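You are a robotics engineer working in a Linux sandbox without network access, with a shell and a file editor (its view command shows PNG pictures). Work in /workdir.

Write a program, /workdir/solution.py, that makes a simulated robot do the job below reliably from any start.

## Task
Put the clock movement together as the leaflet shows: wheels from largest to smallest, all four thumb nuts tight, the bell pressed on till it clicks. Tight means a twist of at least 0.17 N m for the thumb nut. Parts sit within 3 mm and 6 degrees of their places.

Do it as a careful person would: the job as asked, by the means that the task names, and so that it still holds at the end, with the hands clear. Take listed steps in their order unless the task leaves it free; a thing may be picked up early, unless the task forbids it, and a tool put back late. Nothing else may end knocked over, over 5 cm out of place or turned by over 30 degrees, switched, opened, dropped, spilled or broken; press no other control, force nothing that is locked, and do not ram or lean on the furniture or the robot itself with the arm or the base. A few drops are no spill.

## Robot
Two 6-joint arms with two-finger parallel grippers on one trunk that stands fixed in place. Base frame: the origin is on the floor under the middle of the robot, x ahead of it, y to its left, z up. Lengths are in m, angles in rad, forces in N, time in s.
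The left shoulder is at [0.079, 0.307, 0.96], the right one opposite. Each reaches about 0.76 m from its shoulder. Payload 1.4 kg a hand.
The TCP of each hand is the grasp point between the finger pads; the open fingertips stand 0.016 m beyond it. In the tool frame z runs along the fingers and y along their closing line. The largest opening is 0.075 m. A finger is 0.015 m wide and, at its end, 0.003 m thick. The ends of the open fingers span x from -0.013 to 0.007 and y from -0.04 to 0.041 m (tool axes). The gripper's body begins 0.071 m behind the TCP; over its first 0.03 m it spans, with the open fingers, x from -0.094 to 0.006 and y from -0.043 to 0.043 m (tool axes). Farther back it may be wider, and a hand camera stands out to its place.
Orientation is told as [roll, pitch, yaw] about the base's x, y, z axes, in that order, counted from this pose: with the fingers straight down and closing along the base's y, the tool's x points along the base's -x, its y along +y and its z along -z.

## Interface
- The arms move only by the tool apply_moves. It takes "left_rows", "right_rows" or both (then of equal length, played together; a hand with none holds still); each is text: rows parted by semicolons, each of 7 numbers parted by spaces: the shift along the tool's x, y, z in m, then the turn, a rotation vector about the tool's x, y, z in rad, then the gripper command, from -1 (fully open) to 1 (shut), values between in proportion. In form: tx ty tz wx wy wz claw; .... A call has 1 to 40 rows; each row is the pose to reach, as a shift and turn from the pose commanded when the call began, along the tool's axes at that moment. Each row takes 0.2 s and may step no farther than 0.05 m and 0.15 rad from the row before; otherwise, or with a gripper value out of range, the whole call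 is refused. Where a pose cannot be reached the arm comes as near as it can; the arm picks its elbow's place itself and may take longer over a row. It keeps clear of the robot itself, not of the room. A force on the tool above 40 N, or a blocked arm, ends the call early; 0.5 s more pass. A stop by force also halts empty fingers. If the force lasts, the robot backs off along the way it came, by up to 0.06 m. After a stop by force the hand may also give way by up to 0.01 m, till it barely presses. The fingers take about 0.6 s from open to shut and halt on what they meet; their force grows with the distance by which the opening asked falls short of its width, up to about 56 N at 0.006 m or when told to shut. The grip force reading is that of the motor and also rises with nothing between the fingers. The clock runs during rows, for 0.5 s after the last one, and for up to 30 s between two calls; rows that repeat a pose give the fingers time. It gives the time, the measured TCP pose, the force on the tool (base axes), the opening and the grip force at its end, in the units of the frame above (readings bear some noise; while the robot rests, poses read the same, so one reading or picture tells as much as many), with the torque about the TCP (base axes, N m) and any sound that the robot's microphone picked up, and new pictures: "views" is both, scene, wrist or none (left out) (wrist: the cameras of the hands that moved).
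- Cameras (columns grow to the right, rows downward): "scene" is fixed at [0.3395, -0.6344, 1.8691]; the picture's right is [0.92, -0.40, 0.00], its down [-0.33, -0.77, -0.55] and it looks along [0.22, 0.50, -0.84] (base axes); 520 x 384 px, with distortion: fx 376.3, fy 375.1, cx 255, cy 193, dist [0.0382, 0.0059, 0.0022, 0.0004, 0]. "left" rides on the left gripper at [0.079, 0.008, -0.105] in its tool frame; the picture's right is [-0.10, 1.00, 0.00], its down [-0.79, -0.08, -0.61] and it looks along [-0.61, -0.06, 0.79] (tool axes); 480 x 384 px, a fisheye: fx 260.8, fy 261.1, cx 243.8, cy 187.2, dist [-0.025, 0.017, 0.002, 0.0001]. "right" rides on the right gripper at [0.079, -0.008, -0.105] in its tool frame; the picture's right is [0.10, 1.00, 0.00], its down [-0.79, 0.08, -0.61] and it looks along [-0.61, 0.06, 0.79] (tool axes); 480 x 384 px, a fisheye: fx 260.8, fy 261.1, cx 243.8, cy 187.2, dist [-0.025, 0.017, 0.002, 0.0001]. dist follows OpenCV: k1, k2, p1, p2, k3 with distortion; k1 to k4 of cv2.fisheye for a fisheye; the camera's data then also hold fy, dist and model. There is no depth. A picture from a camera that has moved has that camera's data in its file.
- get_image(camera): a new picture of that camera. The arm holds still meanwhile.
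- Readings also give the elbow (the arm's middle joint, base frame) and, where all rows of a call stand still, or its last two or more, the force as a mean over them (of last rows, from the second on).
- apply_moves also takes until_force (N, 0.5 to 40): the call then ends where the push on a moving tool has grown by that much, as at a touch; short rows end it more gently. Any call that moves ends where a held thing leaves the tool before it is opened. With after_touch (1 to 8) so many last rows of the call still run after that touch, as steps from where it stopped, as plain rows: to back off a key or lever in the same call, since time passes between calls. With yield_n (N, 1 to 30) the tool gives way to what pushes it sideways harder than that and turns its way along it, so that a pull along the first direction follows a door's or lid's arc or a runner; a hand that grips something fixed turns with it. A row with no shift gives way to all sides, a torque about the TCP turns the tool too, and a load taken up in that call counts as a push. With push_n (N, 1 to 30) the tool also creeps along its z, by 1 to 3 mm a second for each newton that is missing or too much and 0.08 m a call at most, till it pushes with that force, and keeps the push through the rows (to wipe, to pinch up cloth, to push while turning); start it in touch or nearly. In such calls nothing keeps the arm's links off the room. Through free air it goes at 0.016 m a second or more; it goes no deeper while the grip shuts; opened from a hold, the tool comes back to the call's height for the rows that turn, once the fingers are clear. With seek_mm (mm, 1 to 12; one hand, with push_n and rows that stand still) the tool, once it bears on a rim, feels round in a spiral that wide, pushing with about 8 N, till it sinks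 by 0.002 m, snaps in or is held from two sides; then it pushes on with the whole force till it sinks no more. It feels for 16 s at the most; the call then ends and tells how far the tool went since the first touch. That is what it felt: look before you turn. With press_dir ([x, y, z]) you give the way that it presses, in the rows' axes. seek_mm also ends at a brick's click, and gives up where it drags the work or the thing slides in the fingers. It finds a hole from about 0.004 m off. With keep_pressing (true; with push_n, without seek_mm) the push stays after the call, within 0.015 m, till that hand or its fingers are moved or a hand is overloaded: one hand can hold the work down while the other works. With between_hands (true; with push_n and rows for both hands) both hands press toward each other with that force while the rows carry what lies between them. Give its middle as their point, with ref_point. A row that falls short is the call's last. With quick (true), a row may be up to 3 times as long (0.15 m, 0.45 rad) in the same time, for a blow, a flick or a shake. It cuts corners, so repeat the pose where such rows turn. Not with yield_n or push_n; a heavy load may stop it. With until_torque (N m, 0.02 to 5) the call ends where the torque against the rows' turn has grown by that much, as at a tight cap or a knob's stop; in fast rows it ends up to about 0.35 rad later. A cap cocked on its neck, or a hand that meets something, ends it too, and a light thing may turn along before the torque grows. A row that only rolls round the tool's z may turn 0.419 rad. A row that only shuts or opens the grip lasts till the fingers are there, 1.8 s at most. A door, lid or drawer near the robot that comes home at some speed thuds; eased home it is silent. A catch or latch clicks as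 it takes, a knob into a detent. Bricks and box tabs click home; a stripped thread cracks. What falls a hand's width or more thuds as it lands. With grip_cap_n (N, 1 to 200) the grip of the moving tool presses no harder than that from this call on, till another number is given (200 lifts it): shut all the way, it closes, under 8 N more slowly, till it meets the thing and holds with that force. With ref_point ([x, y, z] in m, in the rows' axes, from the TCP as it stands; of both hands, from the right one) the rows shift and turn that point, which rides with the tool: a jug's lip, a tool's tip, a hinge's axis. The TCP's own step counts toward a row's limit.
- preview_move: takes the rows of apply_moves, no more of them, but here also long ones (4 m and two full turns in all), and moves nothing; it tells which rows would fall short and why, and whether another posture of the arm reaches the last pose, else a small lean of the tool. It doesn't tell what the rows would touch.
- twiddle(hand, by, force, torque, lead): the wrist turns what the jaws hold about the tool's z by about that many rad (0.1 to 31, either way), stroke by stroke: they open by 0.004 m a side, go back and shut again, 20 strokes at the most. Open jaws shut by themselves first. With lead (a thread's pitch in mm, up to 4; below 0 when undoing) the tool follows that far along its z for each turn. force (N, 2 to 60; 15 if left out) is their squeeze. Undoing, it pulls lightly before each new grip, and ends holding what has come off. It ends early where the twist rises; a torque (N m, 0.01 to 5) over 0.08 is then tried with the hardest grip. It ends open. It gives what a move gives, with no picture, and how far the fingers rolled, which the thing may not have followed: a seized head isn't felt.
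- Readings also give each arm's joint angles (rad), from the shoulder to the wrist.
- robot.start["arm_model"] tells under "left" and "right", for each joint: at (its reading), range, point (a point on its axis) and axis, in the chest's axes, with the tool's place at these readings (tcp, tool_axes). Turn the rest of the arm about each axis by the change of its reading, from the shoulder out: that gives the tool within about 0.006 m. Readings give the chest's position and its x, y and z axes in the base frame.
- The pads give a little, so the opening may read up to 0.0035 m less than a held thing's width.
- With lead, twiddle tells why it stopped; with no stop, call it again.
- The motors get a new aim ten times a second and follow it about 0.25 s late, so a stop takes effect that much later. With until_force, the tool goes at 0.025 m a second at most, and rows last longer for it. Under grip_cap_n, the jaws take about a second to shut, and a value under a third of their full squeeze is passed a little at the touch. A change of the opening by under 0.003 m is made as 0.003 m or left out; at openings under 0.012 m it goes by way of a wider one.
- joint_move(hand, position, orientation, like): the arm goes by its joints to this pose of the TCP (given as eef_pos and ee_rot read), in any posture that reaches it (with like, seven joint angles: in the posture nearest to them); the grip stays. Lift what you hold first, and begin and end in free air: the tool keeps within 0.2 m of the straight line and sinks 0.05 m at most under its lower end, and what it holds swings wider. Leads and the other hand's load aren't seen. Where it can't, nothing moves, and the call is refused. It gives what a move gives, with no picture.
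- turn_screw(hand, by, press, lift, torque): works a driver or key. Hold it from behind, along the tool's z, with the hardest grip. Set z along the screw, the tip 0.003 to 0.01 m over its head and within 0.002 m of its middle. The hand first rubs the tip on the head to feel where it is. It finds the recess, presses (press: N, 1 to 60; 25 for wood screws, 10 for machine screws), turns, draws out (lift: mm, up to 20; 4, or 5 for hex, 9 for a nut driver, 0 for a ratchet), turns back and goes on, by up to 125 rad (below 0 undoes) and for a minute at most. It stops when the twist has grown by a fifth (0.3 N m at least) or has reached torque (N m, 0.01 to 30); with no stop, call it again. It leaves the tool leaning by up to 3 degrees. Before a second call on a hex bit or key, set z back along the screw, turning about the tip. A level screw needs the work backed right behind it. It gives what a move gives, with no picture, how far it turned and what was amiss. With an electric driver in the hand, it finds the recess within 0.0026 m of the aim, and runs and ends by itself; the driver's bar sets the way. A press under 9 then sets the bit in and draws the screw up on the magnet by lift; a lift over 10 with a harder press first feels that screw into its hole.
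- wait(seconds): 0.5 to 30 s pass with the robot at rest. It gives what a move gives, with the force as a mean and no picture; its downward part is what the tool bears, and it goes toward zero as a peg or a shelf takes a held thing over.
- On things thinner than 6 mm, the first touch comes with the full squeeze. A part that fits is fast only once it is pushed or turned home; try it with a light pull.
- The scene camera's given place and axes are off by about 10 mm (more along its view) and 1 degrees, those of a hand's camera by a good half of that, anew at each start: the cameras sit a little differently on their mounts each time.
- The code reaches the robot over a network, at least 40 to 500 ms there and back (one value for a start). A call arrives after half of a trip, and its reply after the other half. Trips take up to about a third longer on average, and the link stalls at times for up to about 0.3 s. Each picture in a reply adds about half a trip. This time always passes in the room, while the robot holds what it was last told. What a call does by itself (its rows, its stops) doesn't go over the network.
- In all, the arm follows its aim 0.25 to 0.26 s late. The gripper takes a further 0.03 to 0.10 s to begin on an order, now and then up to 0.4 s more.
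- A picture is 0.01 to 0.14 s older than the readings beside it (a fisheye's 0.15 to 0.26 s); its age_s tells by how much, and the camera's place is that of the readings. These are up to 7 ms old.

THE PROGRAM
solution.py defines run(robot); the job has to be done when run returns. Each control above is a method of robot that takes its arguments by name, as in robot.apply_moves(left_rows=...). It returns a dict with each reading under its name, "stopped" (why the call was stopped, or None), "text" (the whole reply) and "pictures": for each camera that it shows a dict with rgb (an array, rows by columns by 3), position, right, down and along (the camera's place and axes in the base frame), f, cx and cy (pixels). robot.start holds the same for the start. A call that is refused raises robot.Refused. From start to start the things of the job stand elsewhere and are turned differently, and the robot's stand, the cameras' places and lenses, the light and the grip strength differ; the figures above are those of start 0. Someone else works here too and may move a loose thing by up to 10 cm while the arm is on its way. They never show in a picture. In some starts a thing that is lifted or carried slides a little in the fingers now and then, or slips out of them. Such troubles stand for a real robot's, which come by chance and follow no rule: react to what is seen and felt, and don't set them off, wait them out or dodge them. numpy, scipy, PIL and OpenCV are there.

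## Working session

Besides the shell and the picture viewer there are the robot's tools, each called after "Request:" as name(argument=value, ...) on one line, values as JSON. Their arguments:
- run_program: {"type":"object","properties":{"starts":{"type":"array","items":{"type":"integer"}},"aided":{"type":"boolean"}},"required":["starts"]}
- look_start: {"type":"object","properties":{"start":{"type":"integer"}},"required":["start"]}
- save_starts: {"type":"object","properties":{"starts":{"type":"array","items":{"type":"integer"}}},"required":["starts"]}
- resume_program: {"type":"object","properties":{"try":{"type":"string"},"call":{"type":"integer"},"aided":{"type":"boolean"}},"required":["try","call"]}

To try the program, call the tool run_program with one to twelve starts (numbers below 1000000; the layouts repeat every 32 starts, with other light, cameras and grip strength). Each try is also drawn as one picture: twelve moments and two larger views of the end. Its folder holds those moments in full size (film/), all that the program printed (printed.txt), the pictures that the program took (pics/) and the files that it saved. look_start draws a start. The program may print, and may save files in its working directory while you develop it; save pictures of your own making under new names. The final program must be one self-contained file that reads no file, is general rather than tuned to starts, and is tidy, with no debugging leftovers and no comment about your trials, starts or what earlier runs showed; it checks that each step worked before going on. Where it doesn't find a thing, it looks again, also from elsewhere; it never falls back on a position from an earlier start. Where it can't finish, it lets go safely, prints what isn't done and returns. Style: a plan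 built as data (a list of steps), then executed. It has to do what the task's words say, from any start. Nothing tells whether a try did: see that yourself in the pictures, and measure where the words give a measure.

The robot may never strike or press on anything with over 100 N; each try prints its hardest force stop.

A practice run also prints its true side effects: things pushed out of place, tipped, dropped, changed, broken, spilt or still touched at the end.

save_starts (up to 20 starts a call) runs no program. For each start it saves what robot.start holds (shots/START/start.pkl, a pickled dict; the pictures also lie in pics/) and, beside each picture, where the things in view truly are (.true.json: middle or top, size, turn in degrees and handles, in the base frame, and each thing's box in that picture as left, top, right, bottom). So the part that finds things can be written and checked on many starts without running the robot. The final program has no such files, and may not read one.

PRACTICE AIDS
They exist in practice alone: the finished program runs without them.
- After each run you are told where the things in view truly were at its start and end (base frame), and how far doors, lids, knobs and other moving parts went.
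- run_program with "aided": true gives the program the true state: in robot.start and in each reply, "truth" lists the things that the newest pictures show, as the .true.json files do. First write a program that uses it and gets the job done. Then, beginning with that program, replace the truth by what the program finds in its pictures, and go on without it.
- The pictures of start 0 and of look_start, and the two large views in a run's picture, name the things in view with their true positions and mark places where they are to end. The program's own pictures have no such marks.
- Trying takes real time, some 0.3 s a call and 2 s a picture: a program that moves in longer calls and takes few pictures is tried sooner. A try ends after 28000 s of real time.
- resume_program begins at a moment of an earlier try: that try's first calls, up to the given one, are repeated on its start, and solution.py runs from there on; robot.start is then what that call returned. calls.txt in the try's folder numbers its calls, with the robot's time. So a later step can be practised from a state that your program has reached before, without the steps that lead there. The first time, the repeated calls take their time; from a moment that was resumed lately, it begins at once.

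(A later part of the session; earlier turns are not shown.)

```bash
cd /workdir/dev; cat > kin.py <<'E'
import numpy as np, math
from scipy.spatial.transform import Rotation as Ro
DOWN=np.diag([-1.,1.,-1.])
def rx(a): c,s=math.cos(a),math.sin(a); return np.array([[1,0,0],[0,c,-s],[0,s,c]])
def ry(a): c,s=math.cos(a),math.sin(a); return np.array([[c,0,s],[0,1,0],[-s,0,c]])
def rz(a): c,s=math.cos(a),math.sin(a); return np.array([[c,-s,0],[s,c,0],[0,0,1]])
SIDE={'left':1,'right':-1}
LO=np.array([-2.58,-1.536,0.035,-1.536,-1.536,-2.059]);HI=np.array([2.58,2.059,3.054,1.536,1.536,2.059])
def to6(hand,q):
    s=-SIDE[hand]
    return np.array([s*q[0],q[1],q[3],q[4],s*(q[5]-np.pi/2),s*q[6]])
def fk(hand,q,full=False):
    R=rz(q[0]);o=np.array([0.06,0.3*SIDE[hand],0.96]);p=o+R@[0.02,0,0]
    P=[o,p];A=[R[:,2],R[:,1]]
    R=R@ry(q[1]);p=p+R@[0,0,0.264];P.append(p);A.append(R[:,1])
    R=R@ry(q[2]);p=p+R@[-0.06,0,0.245];P.append(p);A.append(R[:,1])
    R=R@ry(q[3]);p=p+R@[0,0,0.074];P.append(p);A.append(R[:,0])
    R=R@rx(q[4]);P.append(p);A.append(R[:,2])
    R=R@rz(q[5]);p=p+R@[0.044,0,0.1663]
    if full: return p,R,np.array(P),np.array(A)
    return p,R
def ik(hand,p,R):
    w=p-R@[0.044,0,0.1663]-[0.06,0.3*SIDE[hand],0.96]
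    q0=math.atan2(w[1],w[0]);M=rz(-q0)@R
    q4=-math.asin(np.clip(M[1,2],-1,1));pitch=math.atan2(M[0,2],M[2,2])%(2*np.pi)
    q5=math.atan2(M[1,0],M[1,1])
    r=math.hypot(w[0],w[1])-0.02-0.074*math.sin(pitch);h=w[2]-0.074*math.cos(pitch)
    d=math.hypot(r,h);L2=math.hypot(0.06,0.245);off=math.atan2(0.06,0.245)
    c=(d*d-0.264**2-L2**2)/(2*0.264*L2)
    e=math.acos(np.clip(c,-1,1))
    q1=math.atan2(r,h)-math.atan2(L2*math.sin(e),0.264+L2*math.cos(e));q2=e+off
    return np.array([q0,q1,q2,pitch-q1-q2,q4,q5]),0.264+L2-d
if __name__=='__main__':
    import pickle
    np.set_printoptions(precision=4,suppress=True,linewidth=150)
    for i in [0,6,12]:
        s=pickle.load(open(f'../shots/{i}/start.pkl','rb'))
        for h in SIDE:
            q=to6(h,s['arm_model'][h]['at']);p,R=fk(h,q)
            print(q,p,s[h+'_eef_pos'],Ro.from_matrix(R@DOWN).as_euler('xyz'),s[h+'_ee_rot'],ik(h,p,R))
    for z in [0.77,0.80,0.85,0.9]:
      print('z',z)
      for tilt in [-20,-10,0,10,20,30,40]:
        out=[]
        for yaw in [0,30,60,90,110,130]:
            R=rz(np.radians(yaw))@ry(-np.radians(tilt))@DOWN
            best=0
            for r in np.arange(0.2,0.8,0.005):
                q,m=ik('right',np.array([0.06+r,-0.3,z]),R)
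                if m>0.005 and (q>LO+.03).all() and (q<HI-.03).all(): best=r
            out.append(round(float(best),3))
        print(tilt,out)
E
python3 kin.py
```

```text
[ 0.3669  0.1234  1.524   1.4914 -0.0117  0.3651] [0.2972 0.4101 1.0228] [0.2973, 0.41, 1.023] [0.0119 0.0016 0.0018] [0.012, 0.002, 0.002] (array([ 0.3669,  0.1234,  1.524 ,  1.4914, -0.0117,  0.3651]), 0.10270021216878406)
[ 0.1401  0.0525  1.6125  1.4699 -0.0106  0.1379] [ 0.298  -0.2585  1.0198] [0.298, -0.2587, 1.0199] [ 0.0115 -0.0051  0.0023] [0.012, -0.005, 0.002] (array([ 0.1401,  0.0525,  1.6125,  1.4699, -0.0106,  0.1379]), 0.11676665448766593)
[ 0.6384  0.0782  1.7275  1.3289 -0.0115  0.6341] [0.2514 0.4769 0.9843] [0.2514, 0.4769, 0.9843] [0.0134 0.0012 0.0044] [0.014, 0.002, 0.003] (array([ 0.6384,  0.0782,  1.7275,  1.3289, -0.0115,  0.6341]), 0.13621296551758705)
[0.739  0.2339 1.5373 1.3673 0.0066 0.7343] [ 0.2636 -0.0761  0.9863] [0.2635, -0.0761, 0.9863] [-0.0028 -0.0068  0.0047] [-0.003, -0.007, 0.005] (array([0.739 , 0.2339, 1.5373, 1.3673, 0.0066, 0.7343]), 0.10475875536830076)
[-0.4845  0.1737  1.5882  1.3738 -0.0075 -0.4826] [0.2988 0.1526 0.9917] [0.2989, 0.1525, 0.9917] [ 0.0039 -0.0087 -0.0019] [0.004, -0.009, -0.002] (array([-0.4845,  0.1737,  1.5882,  1.3738, -0.0075, -0.4826]), 0.11283138533593673)
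[0.7669 0.2927 1.442  1.4034 0.0072 0.7636] [ 0.2678 -0.0592  0.9914] [0.2676, -0.0592, 0.9913] [-0.0028 -0.0075  0.0033] [-0.003, -0.007, 0.004] (array([0.7669, 0.2927, 1.442 , 1.4034, 0.0072, 0.7636]), 0.09038211233545462)
z 0.77
-20 [0.4, 0.415, 0.455, 0.515, 0.56, 0.34]
-10 [0.44, 0.45, 0.48, 0.52, 0.55, 0.265]
0 [0.48, 0.49, 0.505, 0.525, 0.54, 0.0]
10 [0.525, 0.525, 0.525, 0.525, 0.525, 0.0]
20 [0.565, 0.56, 0.545, 0.525, 0.51, 0.0]
30 [0.61, 0.6, 0.565, 0.52, 0.0, 0.0]
40 [0.65, 0.635, 0.585, 0.515, 0.0, 0.0]
z 0.8
-20 [0.39, 0.405, 0.45, 0.51, 0.555, 0.34]
-10 [0.44, 0.45, 0.475, 0.515, 0.545, 0.265]
0 [0.48, 0.485, 0.5, 0.52, 0.535, 0.0]
10 [0.52, 0.52, 0.52, 0.52, 0.52, 0.0]
20 [0.565, 0.56, 0.54, 0.52, 0.505, 0.0]
30 [0.605, 0.595, 0.56, 0.515, 0.0, 0.0]
40 [0.645, 0.63, 0.58, 0.51, 0.0, 0.0]
z 0.85
-20 [0.365, 0.38, 0.435, 0.505, 0.55, 0.34]
-10 [0.42, 0.43, 0.465, 0.51, 0.54, 0.265]
0 [0.47, 0.475, 0.49, 0.51, 0.525, 0.0]
10 [0.51, 0.51, 0.51, 0.51, 0.51, 0.0]
20 [0.555, 0.545, 0.53, 0.51, 0.485, 0.0]
30 [0.595, 0.585, 0.55, 0.505, 0.0, 0.0]
40 [0.64, 0.62, 0.57, 0.495, 0.0, 0.0]
z 0.9
-20 [0.32, 0.34, 0.4, 0.485, 0.535, 0.34]
-10 [0.39, 0.4, 0.435, 0.49, 0.525, 0.265]
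0 [0.45, 0.455, 0.47, 0.49, 0.505, 0.0]
10 [0.495, 0.495, 0.495, 0.49, 0.48, 0.0]
20 [0.535, 0.53, 0.515, 0.485, 0.45, 0.0]
30 [0.58, 0.57, 0.535, 0.48, 0.0, 0.0]
40 [0.625, 0.61, 0.555, 0.465, 0.0, 0.0]
```

```bash
cd /workdir/dev; cat > explib.py <<'E'
import pickle, time
class Log:
    def __init__(s,robot):
        s.r=robot;s.start=robot.start;s.Refused=robot.Refused;s.log=[('start',{},robot.start)];s.last=robot.start;s.tag=None
    def __getattr__(s,n):
        f=getattr(s.r,n)
        def g(**k):
            out=f(**k);s.log.append((n,dict(k,tag=s.tag),out))
            if 'left_eef_pos' in out: s.last=out
            return out
        return g
    def save(s): pickle.dump(s.log,open('log.pkl','wb'))
def pose(rep,h):
    return np.array(rep[h+'_eef_pos']),Ro.from_euler('xyz',rep[h+'_ee_rot']).as_matrix()@DOWN
def ori(yaw,tilt): return rz(np.radians(yaw))@ry(-np.radians(tilt))@DOWN
def rows_to(p0,R0,p,R,g,step=0.03,rstep=0.12,hold=0):
    d=R0.T@(np.array(p)-p0);w=Ro.from_matrix(R0.T@R).as_rotvec()
    n=int(max(1,np.ceil(np.linalg.norm(d)/step),np.ceil(np.linalg.norm(w)/rstep)))
    fs=[(i+1)/n for i in range(n)]+[1]*hold
    return ';'.join(' '.join(f'{v:.5f}' for v in [*(d*f),*(w*f),g]) for f in fs)
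def go(r,h,p,R,g=-1,views='wrist',step=0.03,hold=1,**k):
    p0,R0=pose(r.last,h)
    out=r.apply_moves(**{h+'_rows':rows_to(p0,R0,p,R,g,step=step,hold=hold)},views=views,**k)
    p1,R1=pose(out,h)
    print(h,'t',out['time'],'err mm',np.round((p1-p)*1000,1),'deg',np.round(np.degrees(Ro.from_matrix(R1@R.T).as_rotvec()),2),'F',out[h+'_contact_force'],out['stopped'])
    return out
def rel(r,h,d=(0,0,0),w=(0,0,0),g=-1,**k):
    p0,R0=pose(r.last,h)
    return go(r,h,p0+d,Ro.from_rotvec(w).as_matrix()@R0,g,**k)
def thing(rep,name): return [t for t in rep['truth'] if t['name']==name]
E
cat > e1.py <<'E'
def run(robot):
    r=Log(robot)
    try:
        print(r.start.keys()); print(str(r.start['truth'])[:300])
        o=go(r,'right',[0.45,-0.13,0.95],ori(20,0),views='both'); print(o['text']); print(o.keys())
        go(r,'right',[0.46,-0.115,0.90],ori(20,0))
        go(r,'right',[0.47,-0.11,0.875],ori(0,0))
        go(r,'right',[0.47,-0.11,0.875],ori(0,25))
        go(r,'right',[0.48,-0.11,0.875],ori(80,0))
        go(r,'right',[0.48,-0.11,0.89],ori(0,-12))
        go(r,'right',[0.47,-0.30,0.89],ori(0,0))
        go(r,'right',[0.47,-0.31,0.84],ori(0,0))
        go(r,'right',[0.47,-0.31,0.83],ori(0,25))
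        go(r,'right',[0.52,-0.44,0.83],ori(-15,10))
        go(r,'right',[0.53,-0.44,0.80],ori(-15,15))
        go(r,'right',[0.60,-0.42,0.83],ori(-15,25))
        go(r,'right',[0.64,-0.42,0.82],ori(-15,32))
        go(r,'right',[0.40,-0.35,0.95],ori(-15,0))
        go(r,'left',[0.47,0.16,0.93],ori(-10,0))
        go(r,'left',[0.51,0.16,0.87],ori(-10,10))
        go(r,'left',[0.53,0.166,0.84],ori(-10,15))
        go(r,'left',[0.53,0.166,0.84],ori(-10,30))
        go(r,'left',[0.53,0.07,0.84],ori(-25,20))
        go(r,'left',[0.52,0.24,0.84],ori(-5,10))
        go(r,'left',[0.47,0.16,0.84],ori(-10,0))
        go(r,'left',[0.47,0.16,1.0],ori(-10,20))
        o=go(r,'left',[0.60,0.10,1.2],ori(-20,70),views='both')
        o=go(r,'left',[0.62,0.0,1.3],ori(-25,70),views='both')
    finally: r.save()
E
cat > mk.sh <<'E'
#!/bin/bash
cd /workdir/dev; (sed '/^if __name__/,$d' kin.py; cat explib.py "$@") > ../solution.py
E
chmod +x mk.sh; ./mk.sh e1.py
```

```text
(no output)
```

Request:
run_program(starts=[0], aided=true)

```text
start 0: the program ran to its end; ended at 46 s after 24 calls; force stops 0; side effects: none; picture: runs/004_start0/film.png
truly, at the start (base frame, m): clock back plate middle [0.481, -0.107, 0.803], turned -97.0 degrees; spring barrel middle [0.542, 0.166, 0.788], turned -82.0 degrees; large wheel middle [0.532, 0.242, 0.788], turned -82.0 degrees; middle wheel middle [0.552, 0.094, 0.788], turned -82.0 degrees; small wheel middle [0.56, 0.031, 0.788], turned -82.0 degrees; blued pillar middle [0.467, 0.214, 0.789], turned -82.0 degrees; blued pillar middle [0.475, 0.158, 0.789], turned -82.0 degrees; blued pillar middle [0.482, 0.103, 0.789], turned -82.0 degrees; blued pillar middle [0.489, 0.047, 0.789], turned -82.0 degrees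; clock front plate middle [0.473, -0.311, 0.786], turned -77.0 degrees; thumb nut middle [0.669, -0.17, 0.767], turned 143.0 degrees; thumb nut middle [0.535, -0.441, 0.767], turned 88.0 degrees; thumb nut middle [0.643, -0.503, 0.767], turned 34.0 degrees; thumb nut middle [0.591, -0.149, 0.767], turned 58.0 degrees; copper bell middle [0.665, -0.417, 0.774], turned -54.0 degrees; plate rest middle [0.488, -0.305, 0.765], turned -90.0 degrees
truly, at the end (base frame, m): clock back plate middle [0.481, -0.107, 0.803], turned -97.0 degrees; spring barrel middle [0.542, 0.166, 0.788], turned -82.0 degrees; large wheel middle [0.532, 0.242, 0.788], turned -82.0 degrees; middle wheel middle [0.552, 0.094, 0.788], turned -82.0 degrees; small wheel middle [0.56, 0.031, 0.788], turned -82.0 degrees; blued pillar middle [0.467, 0.214, 0.789], turned -82.0 degrees; blued pillar middle [0.475, 0.158, 0.789], turned -82.0 degrees; blued pillar middle [0.482, 0.103, 0.789], turned -82.0 degrees; blued pillar middle [0.489, 0.047, 0.789], turned -82.0 degrees; clock front plate middle [0.473, -0.311, 0.786], turned -77.0 degrees; thumb nut middle [0.669, -0.17, 0.767], turned 143.0 degrees; thumb nut middle [0.535, -0.441, 0.767], turned 88.0 degrees; thumb nut middle [0.643, -0.503, 0.767], turned 34.0 degrees; thumb nut middle [0.591, -0.149, 0.767], turned 58.0 degrees; copper bell middle [0.665, -0.417, 0.774], turned -54.0 degrees; plate rest middle [0.488, -0.305, 0.765], turned -90.0 degrees
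truly, parts that move: sewing drawer number four slides from 0 (shut) to 133 (open) mm: 0 at the start, 0 to 0 on the way, 0 at the end
0, 0.0, 0.0], [0.0, 1.0, 0.0], [0.0, 0.0, 1.0]]
dict_keys(['stopped', 'text', 'time', 'left_eef_pos', 'left_ee_rot', 'left_contact_force', 'left_ft_torque', 'left_opening', 'left_grasp_force', 'left_joint angles', 'left_elbow', 'right_eef_pos', 'right_ee_rot', 'right_contact_force', 'right_ft_torque', 'right_opening', 'right_grasp_force', 'right_joint angles', 'right_elbow', 'right hand out of reach, approached as far as the arm can', "right joints allow a turn about the tool's z of", 'chest position', 'chest axes', 'truth', 'pictures'])
right t 3.8 err mm [-3.4 -2.  -0.2] deg [-0.32  0.86  0.4 ] F [-4.1, -1.8, -0.4] None
right t 5.3 err mm [1.1 5.  3.4] deg [ 0.06 -0.4   1.09] F [-2.7, -1.2, 0.0] None
right t 7.0 err mm [ -0.5  -2.6 -13.1] deg [-0.63  1.51 -0.4 ] F [3.0, 1.5, -1.3] None
right t 10.6 err mm [ 1.9 -0.9  8.1] deg [ 0.5  -1.72 -0.89] F [-4.9, -2.0, -0.5] None
right t 12.0 err mm [ 4.8  7.9 -7.4] deg [  5.86 -11.01  60.79] F [-4.8, -3.0, -1.2] None
right t 14.7 err mm [-11.   -5.1   0.5] deg [-1.2   3.1  -0.25] F [1.8, 1.0, -0.1] None
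right t 16.0 err mm [ 5.7 -0.5 10.9] deg [-0.7  -1.83 -0.81] F [1.0, 1.0, 0.6] None
right t 17.7 err mm [ -5.5  -0.9 -13.4] deg [0.26 1.79 0.  ] F [0.9, 0.3, -1.2] None
right t 19.6 err mm [ 4.2  1.1 12.2] deg [ 0.2  -1.92  0.75] F [-4.0, 2.0, 0.0] None
right t 20.9 err mm [-1.8 -0.9 -2.1] deg [0.14 0.54 0.1 ] F [1.2, 0.2, 0.5] None
right t 22.4 err mm [-3.3 -0.1 -0.4] deg [ 0.02  0.07 -0.07] F [-3.7, 1.1, 0.3] None
right t 23.7 err mm [-2.3  0.2  1. ] deg [ 0.22  0.27 -0.09] F [-3.0, 0.1, 0.5] None
right t 26.6 err mm [ 9.3  0.8 -9.9] deg [-0.74 -0.1  -0.3 ] F [2.2, -0.2, 0.1] None
left t 29.7 err mm [2.7 0.  2.3] deg [-0.03 -0.81 -0.08] F [-4.2, 1.0, -1.1] None
left t 31.2 err mm [ -4.2  -4.5 -10.6] deg [-0.06  1.96  0.02] F [3.0, -1.0, -0.1] None
left t 32.5 err mm [-0.6  1.3  1.3] deg [0.24 0.06 0.03] F [4.2, -1.1, -0.4] None
left t 34.0 err mm [0.3 2.8 0.5] deg [-0.23 -0.16  0.26] F [2.3, -1.1, -0.8] None
left t 35.7 err mm [ 4.   3.8 12.2] deg [-0.04 -1.87  0.48] F [-0.1, 0.8, -0.1] None
left t 37.8 err mm [ 0.4 -4.6 -8.7] deg [ 0.18  0.7  -1.  ] F [2.3, 0.8, -1.0] None
left t 39.5 err mm [-1.8  5.2  5. ] deg [-0.07 -0.4   0.32] F [-2.7, 0.7, -1.2] None
left t 41.6 err mm [ 0.7 -3.1 -8.6] deg [ 0.18  1.66 -0.12] F [-2.7, 1.2, -2.8] None
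left t 44.3 err mm [-5.7  4.3 13.4] deg [-0.3  -1.06  0.62] F [-2.7, 0.8, -1.8] None
left t 45.3 err mm [-21.   89.  -73.2] deg [-0.61 -1.69  4.53] F [-2.4, 1.1, -1.6] None
```

```bash
cd /workdir; ls runs/004_start0 runs/004_start0/pics | head -40; head -c 3000 runs/004_start0/printed.txt; head -c 1500 runs/004_start0/calls.txt; cat > dev/mont.py <<'E'
import sys,cv2,numpy as np
def mont(ims,out,cols=3,scale=1.0,labels=None):
    ims=[cv2.resize(i,None,fx=scale,fy=scale,interpolation=cv2.INTER_CUBIC if scale>1 else cv2.INTER_AREA) if scale!=1 else i.copy() for i in ims]
    h=max(i.shape[0] for i in ims);w=max(i.shape[1] for i in ims);rows=-(-len(ims)//cols)
    M=np.zeros((rows*h,cols*w,3),np.uint8)
    for k,i in enumerate(ims):
        if labels: cv2.putText(i,str(labels[k]),(3,14),0,0.45,(255,255,0),1)
        M[k//cols*h:k//cols*h+i.shape[0],k%cols*w:k%cols*w+i.shape[1]]=i
    cv2.imwrite(out,M)
if __name__=='__main__':
    fs=sys.argv[3:];mont([cv2.imread(f) for f in fs],'/workdir/tmp/m.png',int(sys.argv[1]),float(sys.argv[2]),[f.split('/')[-1] for f in fs])
E
python3 dev/mont.py 3 1 $(ls runs/004_start0/pics/*right.png | sed -n 2,13p)
```

```text
runs/004_start0:
calls.txt
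film
film.png
log.pkl
pics
printed.txt
solution.py

runs/004_start0/pics:
000_left.json
000_left.png
000_right.json
000_right.png
000_scene.json
000_scene.png
001_right.json
001_right.png
001_scene.json
001_scene.png
002_right.json
002_right.png
003_right.json
003_right.png
004_right.json
004_right.png
005_right.json
005_right.png
007_right.json
007_right.png
008_right.json
008_right.png
009_right.json
009_right.png
011_right.json
011_right.png
012_right.json
012_right.png
013_right.json
013_right.png
dict_keys(['stopped', 'text', 'time', 'left_eef_pos', 'left_ee_rot', 'left_contact_force', 'left_ft_torque', 'left_opening', 'left_grasp_force', 'left_joint angles', 'left_elbow', 'right_eef_pos', 'right_ee_rot', 'right_contact_force', 'right_ft_torque', 'right_opening', 'right_grasp_force', 'right_joint angles', 'right_elbow', 'chest position', 'chest axes', 'truth', 'pictures', 'arm_model'])
[{'name': 'clock back plate', 'centre': [0.481, -0.107, 0.803], 'size': [0.164, 0.12, 0.087], 'yaw': -97.0, 'tilt': 0, 'foot_top_z': [0.76, 0.847]}, {'name': 'spring barrel', 'centre': [0.542, 0.166, 0.788], 'size': [0.052, 0.049, 0.04], 'yaw': -82.0, 'tilt': 0, 'foot_top_z': [0.768, 0.808]}, {'name
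right t 2.2 err mm [-6.3 -7.9  6.1] deg [ 0.81 -1.11 -1.72] F [-5.5, -2.0, -2.4] None
time: 2.2
left_eef_pos: [0.2973, 0.41, 1.0229]
left_ee_rot: [0.012, 0.002, 0.002]
left_contact_force: [0.2, 0.4, 0.9]
left_ft_torque: [0.0, -0.02, 0.0]
left_opening: 0.0749
left_grasp_force: 0.0
left_joint angles: [-0.367, 0.124, 0.0, 1.524, 1.491, 1.583, -0.365]
left_elbow: [0.1089, 0.3189, 1.2222]
right_eef_pos: [0.4437, -0.1379, 0.9561]
right_ee_rot: [0.007, -0.023, 0.319]
right_contact_force: [-5.5, -2.0, -2.4]
right_ft_torque: [0.03, -0.06, -0.03]
right_opening: 0.0749
right_grasp_force: 0.1
right_joint angles: [0.389, 0.794, 0.0, 0.808, 1.517, 1.566, 0.07]
right_elbow: [0.253, -0.2208, 1.1451]
right hand out of reach, approached as far as the arm can: row 8 (row 8: joint 4 at its end (1 is at the shoulder); short by 0.01 m and 0.017 rad)
right joints allow a turn about the tool's z of: [1.92, -2.094]
chest position: [-0.0, 0.0001, 0.9599]
chest axes: [[1.0, 0.0, 0.0], [0.0, 1.0, 0.0], [0.0, 0.0, 1.0]]
dict_keys(['stopped', 'text', 'time', 'left_eef_pos', 'left_ee_rot', 'left_contact_force', 'left_ft_torque', 'left_opening', 'left_grasp_force', 'left_joint angles', 'left_elbow', 'right_eef_pos', 'right_ee_rot', 'right_contact_force', 'right_ft_torque', 'right_opening', 'right_grasp_force', 'right_joint angles', 'right_elbow', 'right hand out of reach, approached as far as the arm can', "right joints allow a turn about the tool's z of", 'chest position', 'chest axes', 'truth', 'pictures'])
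right t 3.8 err mm [-3.4 -2.  -0.2] deg [-0.32  0.86  0.4 ] F [-4.1, -1.8, -0.4] None
right t 5.3 err mm [1.1 5.  3.4] deg [ 0.06 -0.4   1.09] F [-2.7, -1.2, 0.0] None
right t 7.0 err mm [ -0.5  -2.6 -13.1] deg [-0.63  1.51 -0.4 ] F [3.0, 1.5, -1.3] None
right t 10.6 err mm [ 1.9 -0.9  8.1] deg [ 0.5  -1.72 -0.89] F [-4.9, -2.0, -0.5] None
right t 12.0 err mm [ 4.8  7.9 -7.4] deg [  5.86 -11.01  60.79] F [-4.8, -3.0, -1.2] None
right t 14.7 err mm [-11.   -5.1   0.5] deg [-1.2   3.1  -0.25] F [1.8, 1.0, -0.1] None
right t 16.0 err mm [ 5.7 -0.5 10.9] deg [-0.7  -1.83 -0.81] F [1.0, 1.0, 0.6] None
right t 17.7 err mm [ -5.5  -0.9 -13.4] deg [0.26 1.79 0.  ] F [0.9, 0.3, -1.2] None
right t 19.6 err mm [ 4.2  1.1 12.2] deg [ 0.2  -1.92  0.75] F [-4.0, 2.0, 0.0] None
right t 20.9 err mm [-1.81 2.2 s apply_moves
2 3.8 s apply_moves
3 5.3 s apply_moves
4 7.0 s apply_moves
5 10.6 s apply_moves
6 12.0 s apply_moves
7 14.7 s apply_moves
8 16.0 s apply_moves
9 17.7 s apply_moves
10 19.6 s apply_moves
11 20.9 s apply_moves
12 22.4 s apply_moves
13 23.7 s apply_moves
14 26.6 s apply_moves
15 29.7 s apply_moves
16 31.2 s apply_moves
17 32.5 s apply_moves
18 34.0 s apply_moves
19 35.7 s apply_moves
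20 37.8 s apply_moves
21 39.5 s apply_moves
22 41.6 s apply_moves
23 44.3 s apply_moves
24 45.3 s apply_moves
```

View /workdir/tmp/m.png

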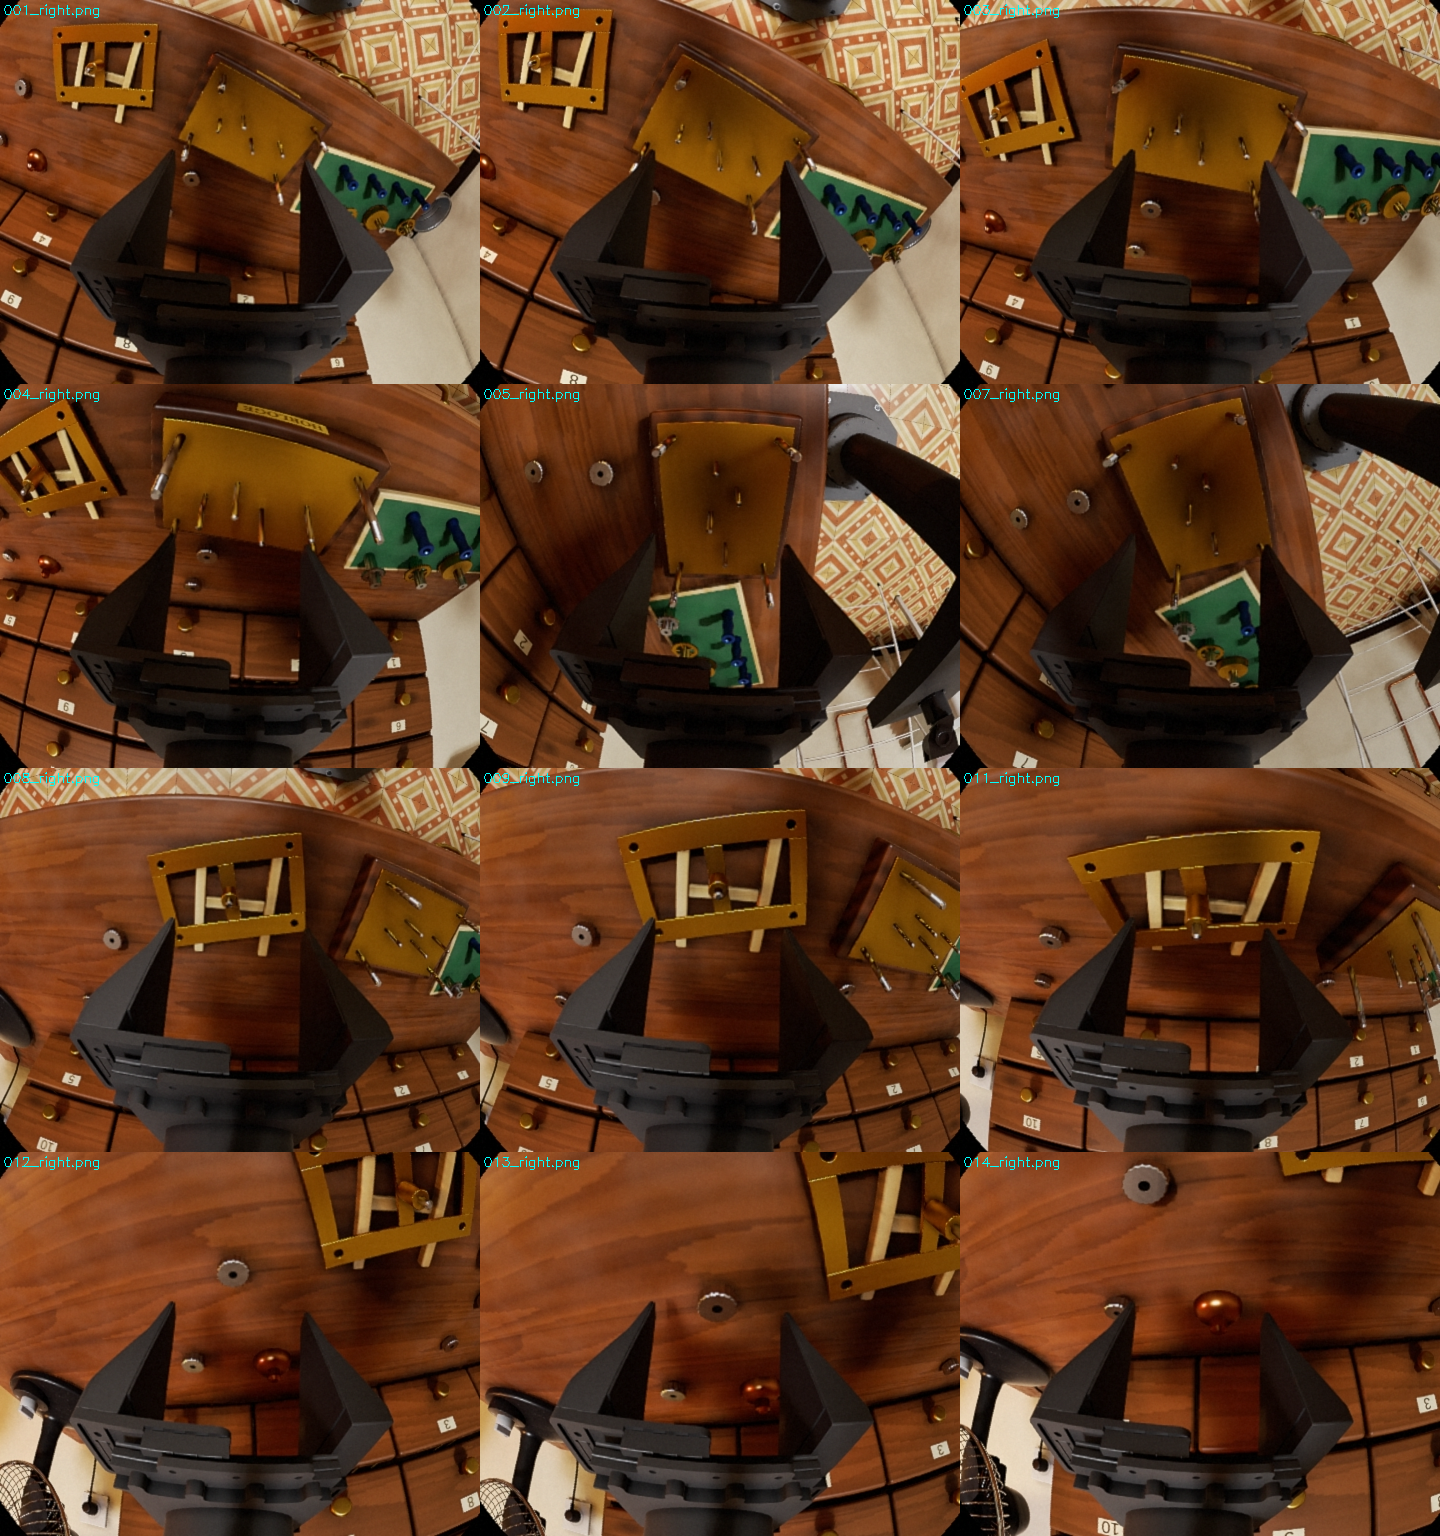

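```bash
cd /workdir; cat > dev/crop.py <<'E'
import sys,cv2,numpy as np
from mont import mont
# crop.py cols scale file:x0,y0,x1,y1 ...
ims=[];L=[]
for a in sys.argv[3:]:
    f,b=a.split(':');x0,y0,x1,y1=map(int,b.split(','))
    ims.append(cv2.imread(f)[y0:y1,x0:x1]);L.append(f.split('/')[-1]+' '+b)
mont(ims,'/workdir/tmp/m.png',int(sys.argv[1]),float(sys.argv[2]),L)
E
P=runs/004_start0/pics; python3 dev/crop.py 2 3 $P/004_right.png:140,0,400,180 $P/003_right.png:130,30,390,230 $P/011_right.png:100,40,370,200 $P/009_right.png:120,30,340,200 $P/013_right.png:180,110,340,270 $P/015_right.png:140,80,340,240; cp tmp/m.png tmp/m1.png; ls $P/*left.png $P/015*;  python3 dev/mont.py 3 1 $(ls runs/004_start0/pics/*left.png | sed -n '3,11p')
```

```text
runs/004_start0/pics/000_left.png
runs/004_start0/pics/018_left.png
runs/004_start0/pics/020_left.png
runs/004_start0/pics/021_left.png
runs/004_start0/pics/022_left.png
runs/004_start0/pics/023_left.png
runs/004_start0/pics/025_left.png
runs/004_start0/pics/026_left.png
runs/004_start0/pics/027_left.png
runs/004_start0/pics/029_left.png
runs/004_start0/pics/030_left.png[ WARN:0@0.045] global loadsave.cpp:275 findDecoder imread_('runs/004_start0/pics/015_right.png'): can't open/read file: check file path/integrity
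Traceback (most recent call last):
  File "/workdir/dev/crop.py", line 7, in <module>
    ims.append(cv2.imread(f)[y0:y1,x0:x1]);L.append(f.split('/')[-1]+' '+b)
               ~~~~~~~~~~~~~^^^^^^^^^^^^^
TypeError: 'NoneType' object is not subscriptable
ls: cannot access 'runs/004_start0/pics/015*': No such file or directory
```

View /workdir/tmp/m1.png

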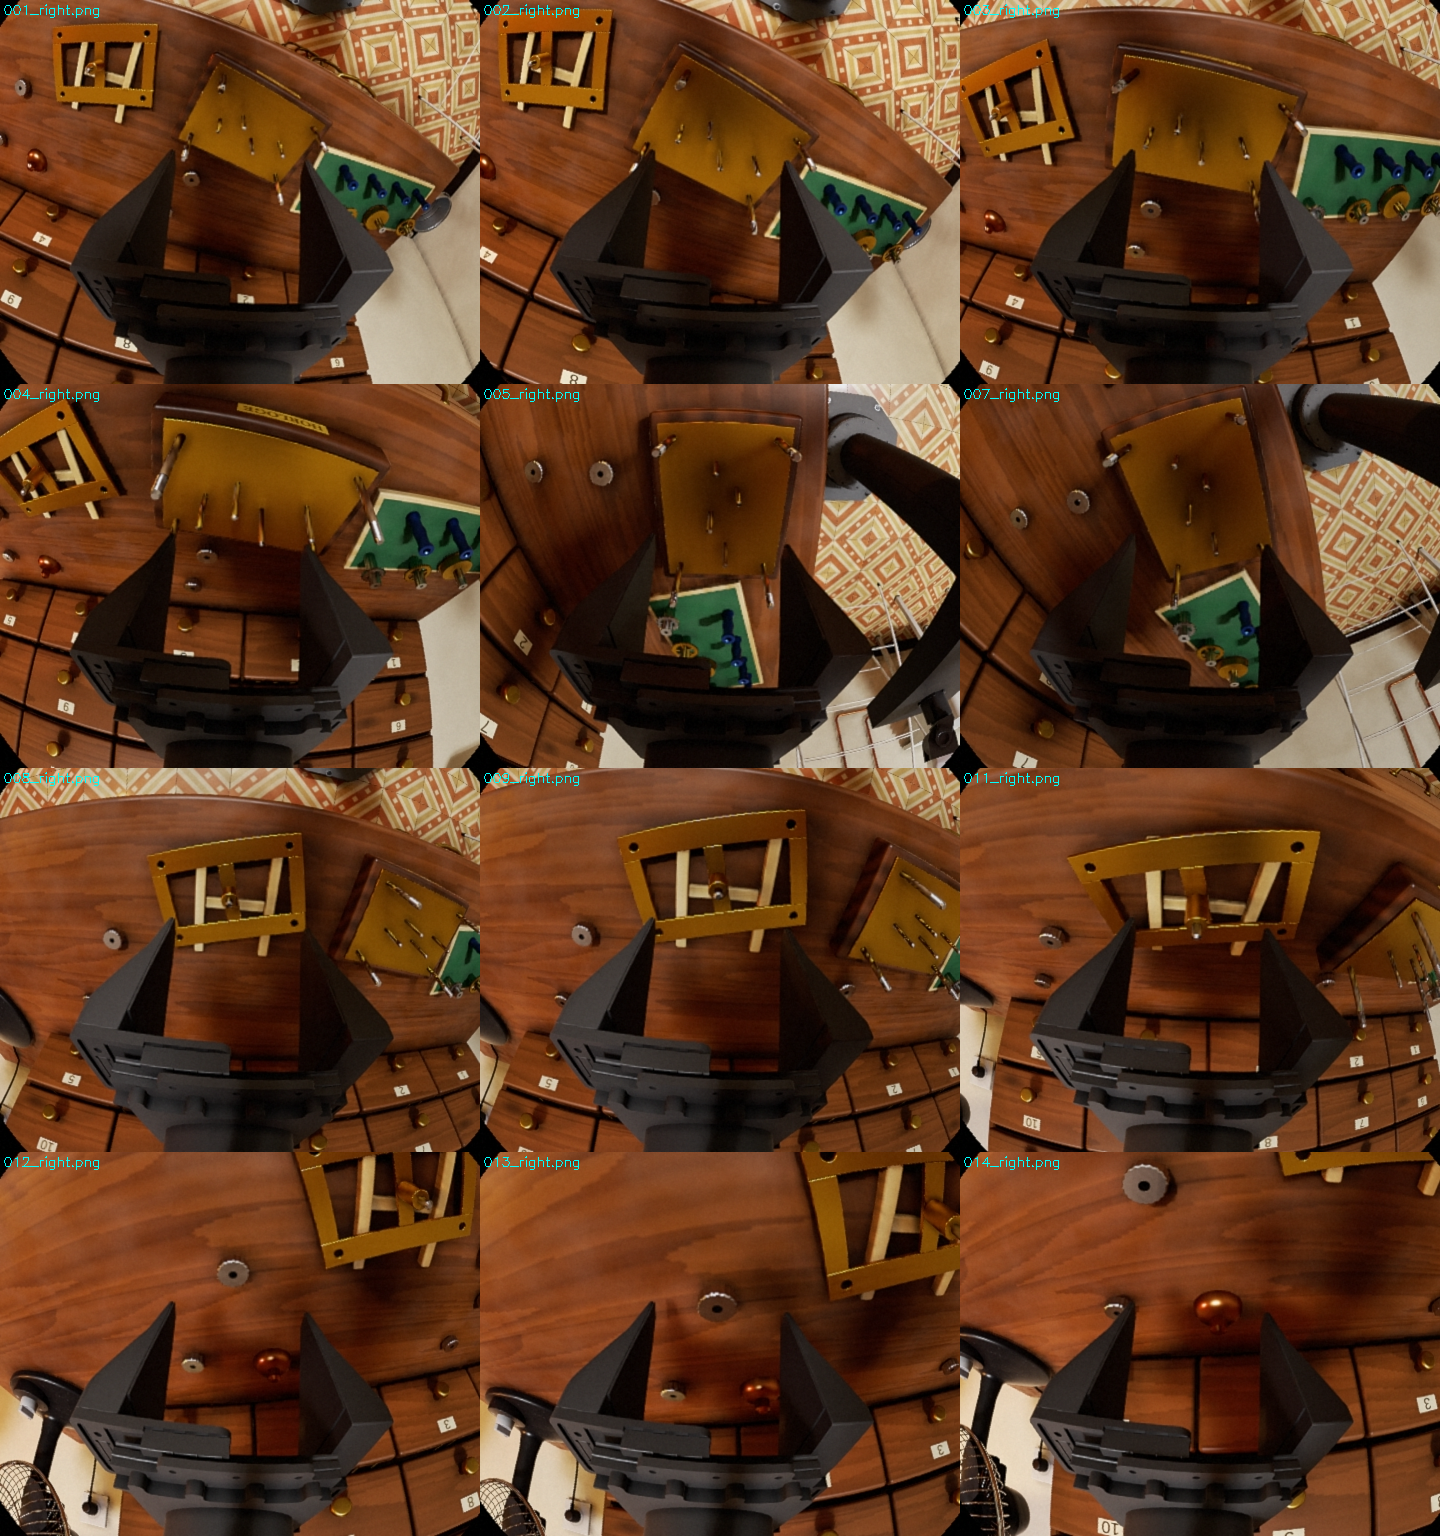

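View /workdir/tmp/m.png

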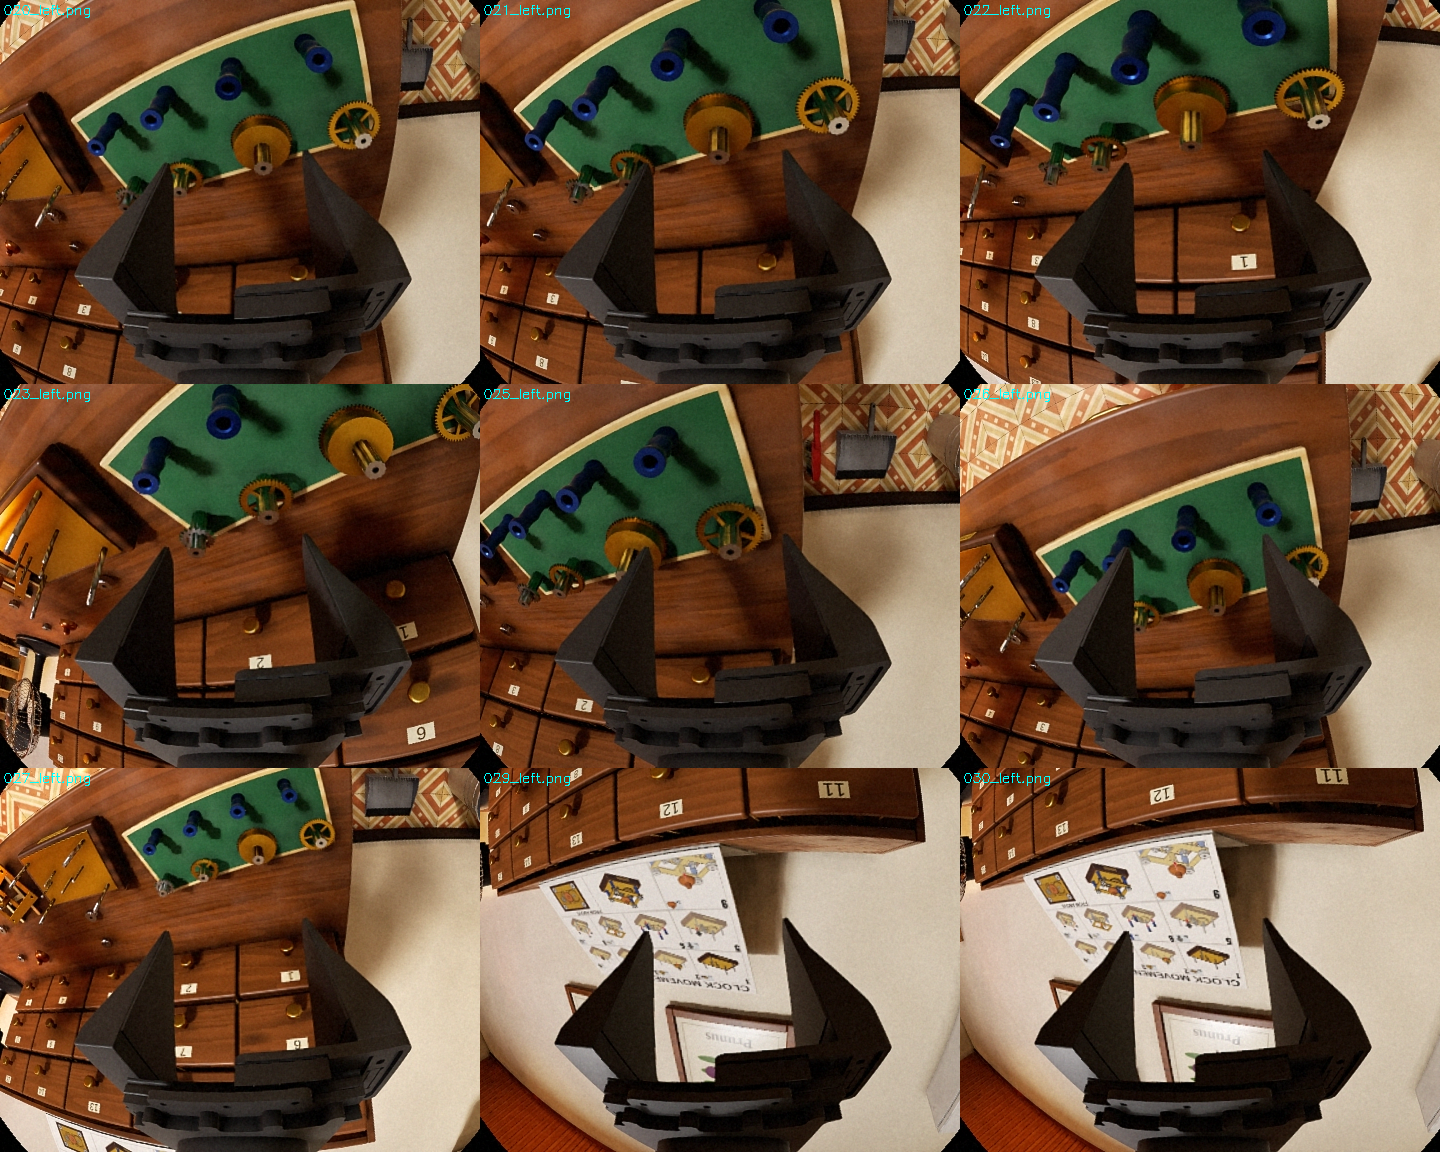

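```bash
cd /workdir; P=runs/004_start0/pics; python3 dev/crop.py 2 3 $P/004_right.png:140,0,400,180 $P/003_right.png:130,30,390,210 $P/011_right.png:110,40,370,200 $P/022_left.png:130,10,390,190 $P/023_left.png:120,20,380,190 $P/016_right.png:110,60,370,240; cp tmp/m.png tmp/m1.png
python3 - <<'E'
import cv2,numpy as np
# align the leaflet of many starts to one fronto-parallel frame and average
im=cv2.imread('shots/5/pics/000_scene.png')
src=np.float32([[13,63],[190,-2],[240,117],[104,202]]);W,H=1400,1000
Hm=cv2.getPerspectiveTransform(src,np.float32([[0,0],[W,0],[W,H],[0,H]]))
ref=cv2.warpPerspective(im,Hm,(W,H),flags=cv2.INTER_CUBIC)
sift=cv2.SIFT_create();g=lambda a:cv2.cvtColor(a,cv2.COLOR_BGR2GRAY)
k0,d0=sift.detectAndCompute(g(ref),None);acc=[ref.astype(np.float32)]
for i in range(32):
    a=cv2.resize(cv2.imread(f'shots/{i}/pics/000_scene.png'),None,fx=4,fy=4,interpolation=cv2.INTER_LANCZOS4)
    k,d=sift.detectAndCompute(g(a),None)
    m=[x for x,y in cv2.BFMatcher().knnMatch(d,d0,2) if x.distance<.8*y.distance]
    if len(m)<15: continue
    Hh,inl=cv2.findHomography(np.float32([k[x.queryIdx].pt for x in m]),np.float32([k0[x.trainIdx].pt for x in m]),cv2.RANSAC,8)
    if inl.sum()<20: continue
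    w=cv2.warpPerspective(a,Hh,(W,H),flags=cv2.INTER_CUBIC)
    try: cc,E=cv2.findTransformECC(g(ref),g(w),np.eye(3,dtype=np.float32),cv2.MOTION_HOMOGRAPHY,(3,50,1e-5),None,9)
    except: continue
    if cc>.85: acc.append(cv2.warpPerspective(w,E,(W,H),flags=cv2.INTER_CUBIC+cv2.WARP_INVERSE_MAP).astype(np.float32));print(i,round(cc,2),end='; ')
A=np.mean(acc,0);A=A+1.8*(A-cv2.GaussianBlur(A,(0,0),5))
cv2.imwrite('tmp/a.png',np.clip(A,0,255).astype(np.uint8))
E
```

```text
0 0.96; 1 0.97; 2 0.97; 3 0.96; 4 0.97; 5 1.0; 8 0.97; 9 0.94; 10 0.97; 11 0.96; 12 0.97; 13 0.96; 14 0.97; 18 0.92; 22 0.97; 23 0.97; 25 0.89; 26 0.96; 28 0.97; 29 0.97; 30 0.95; 
```

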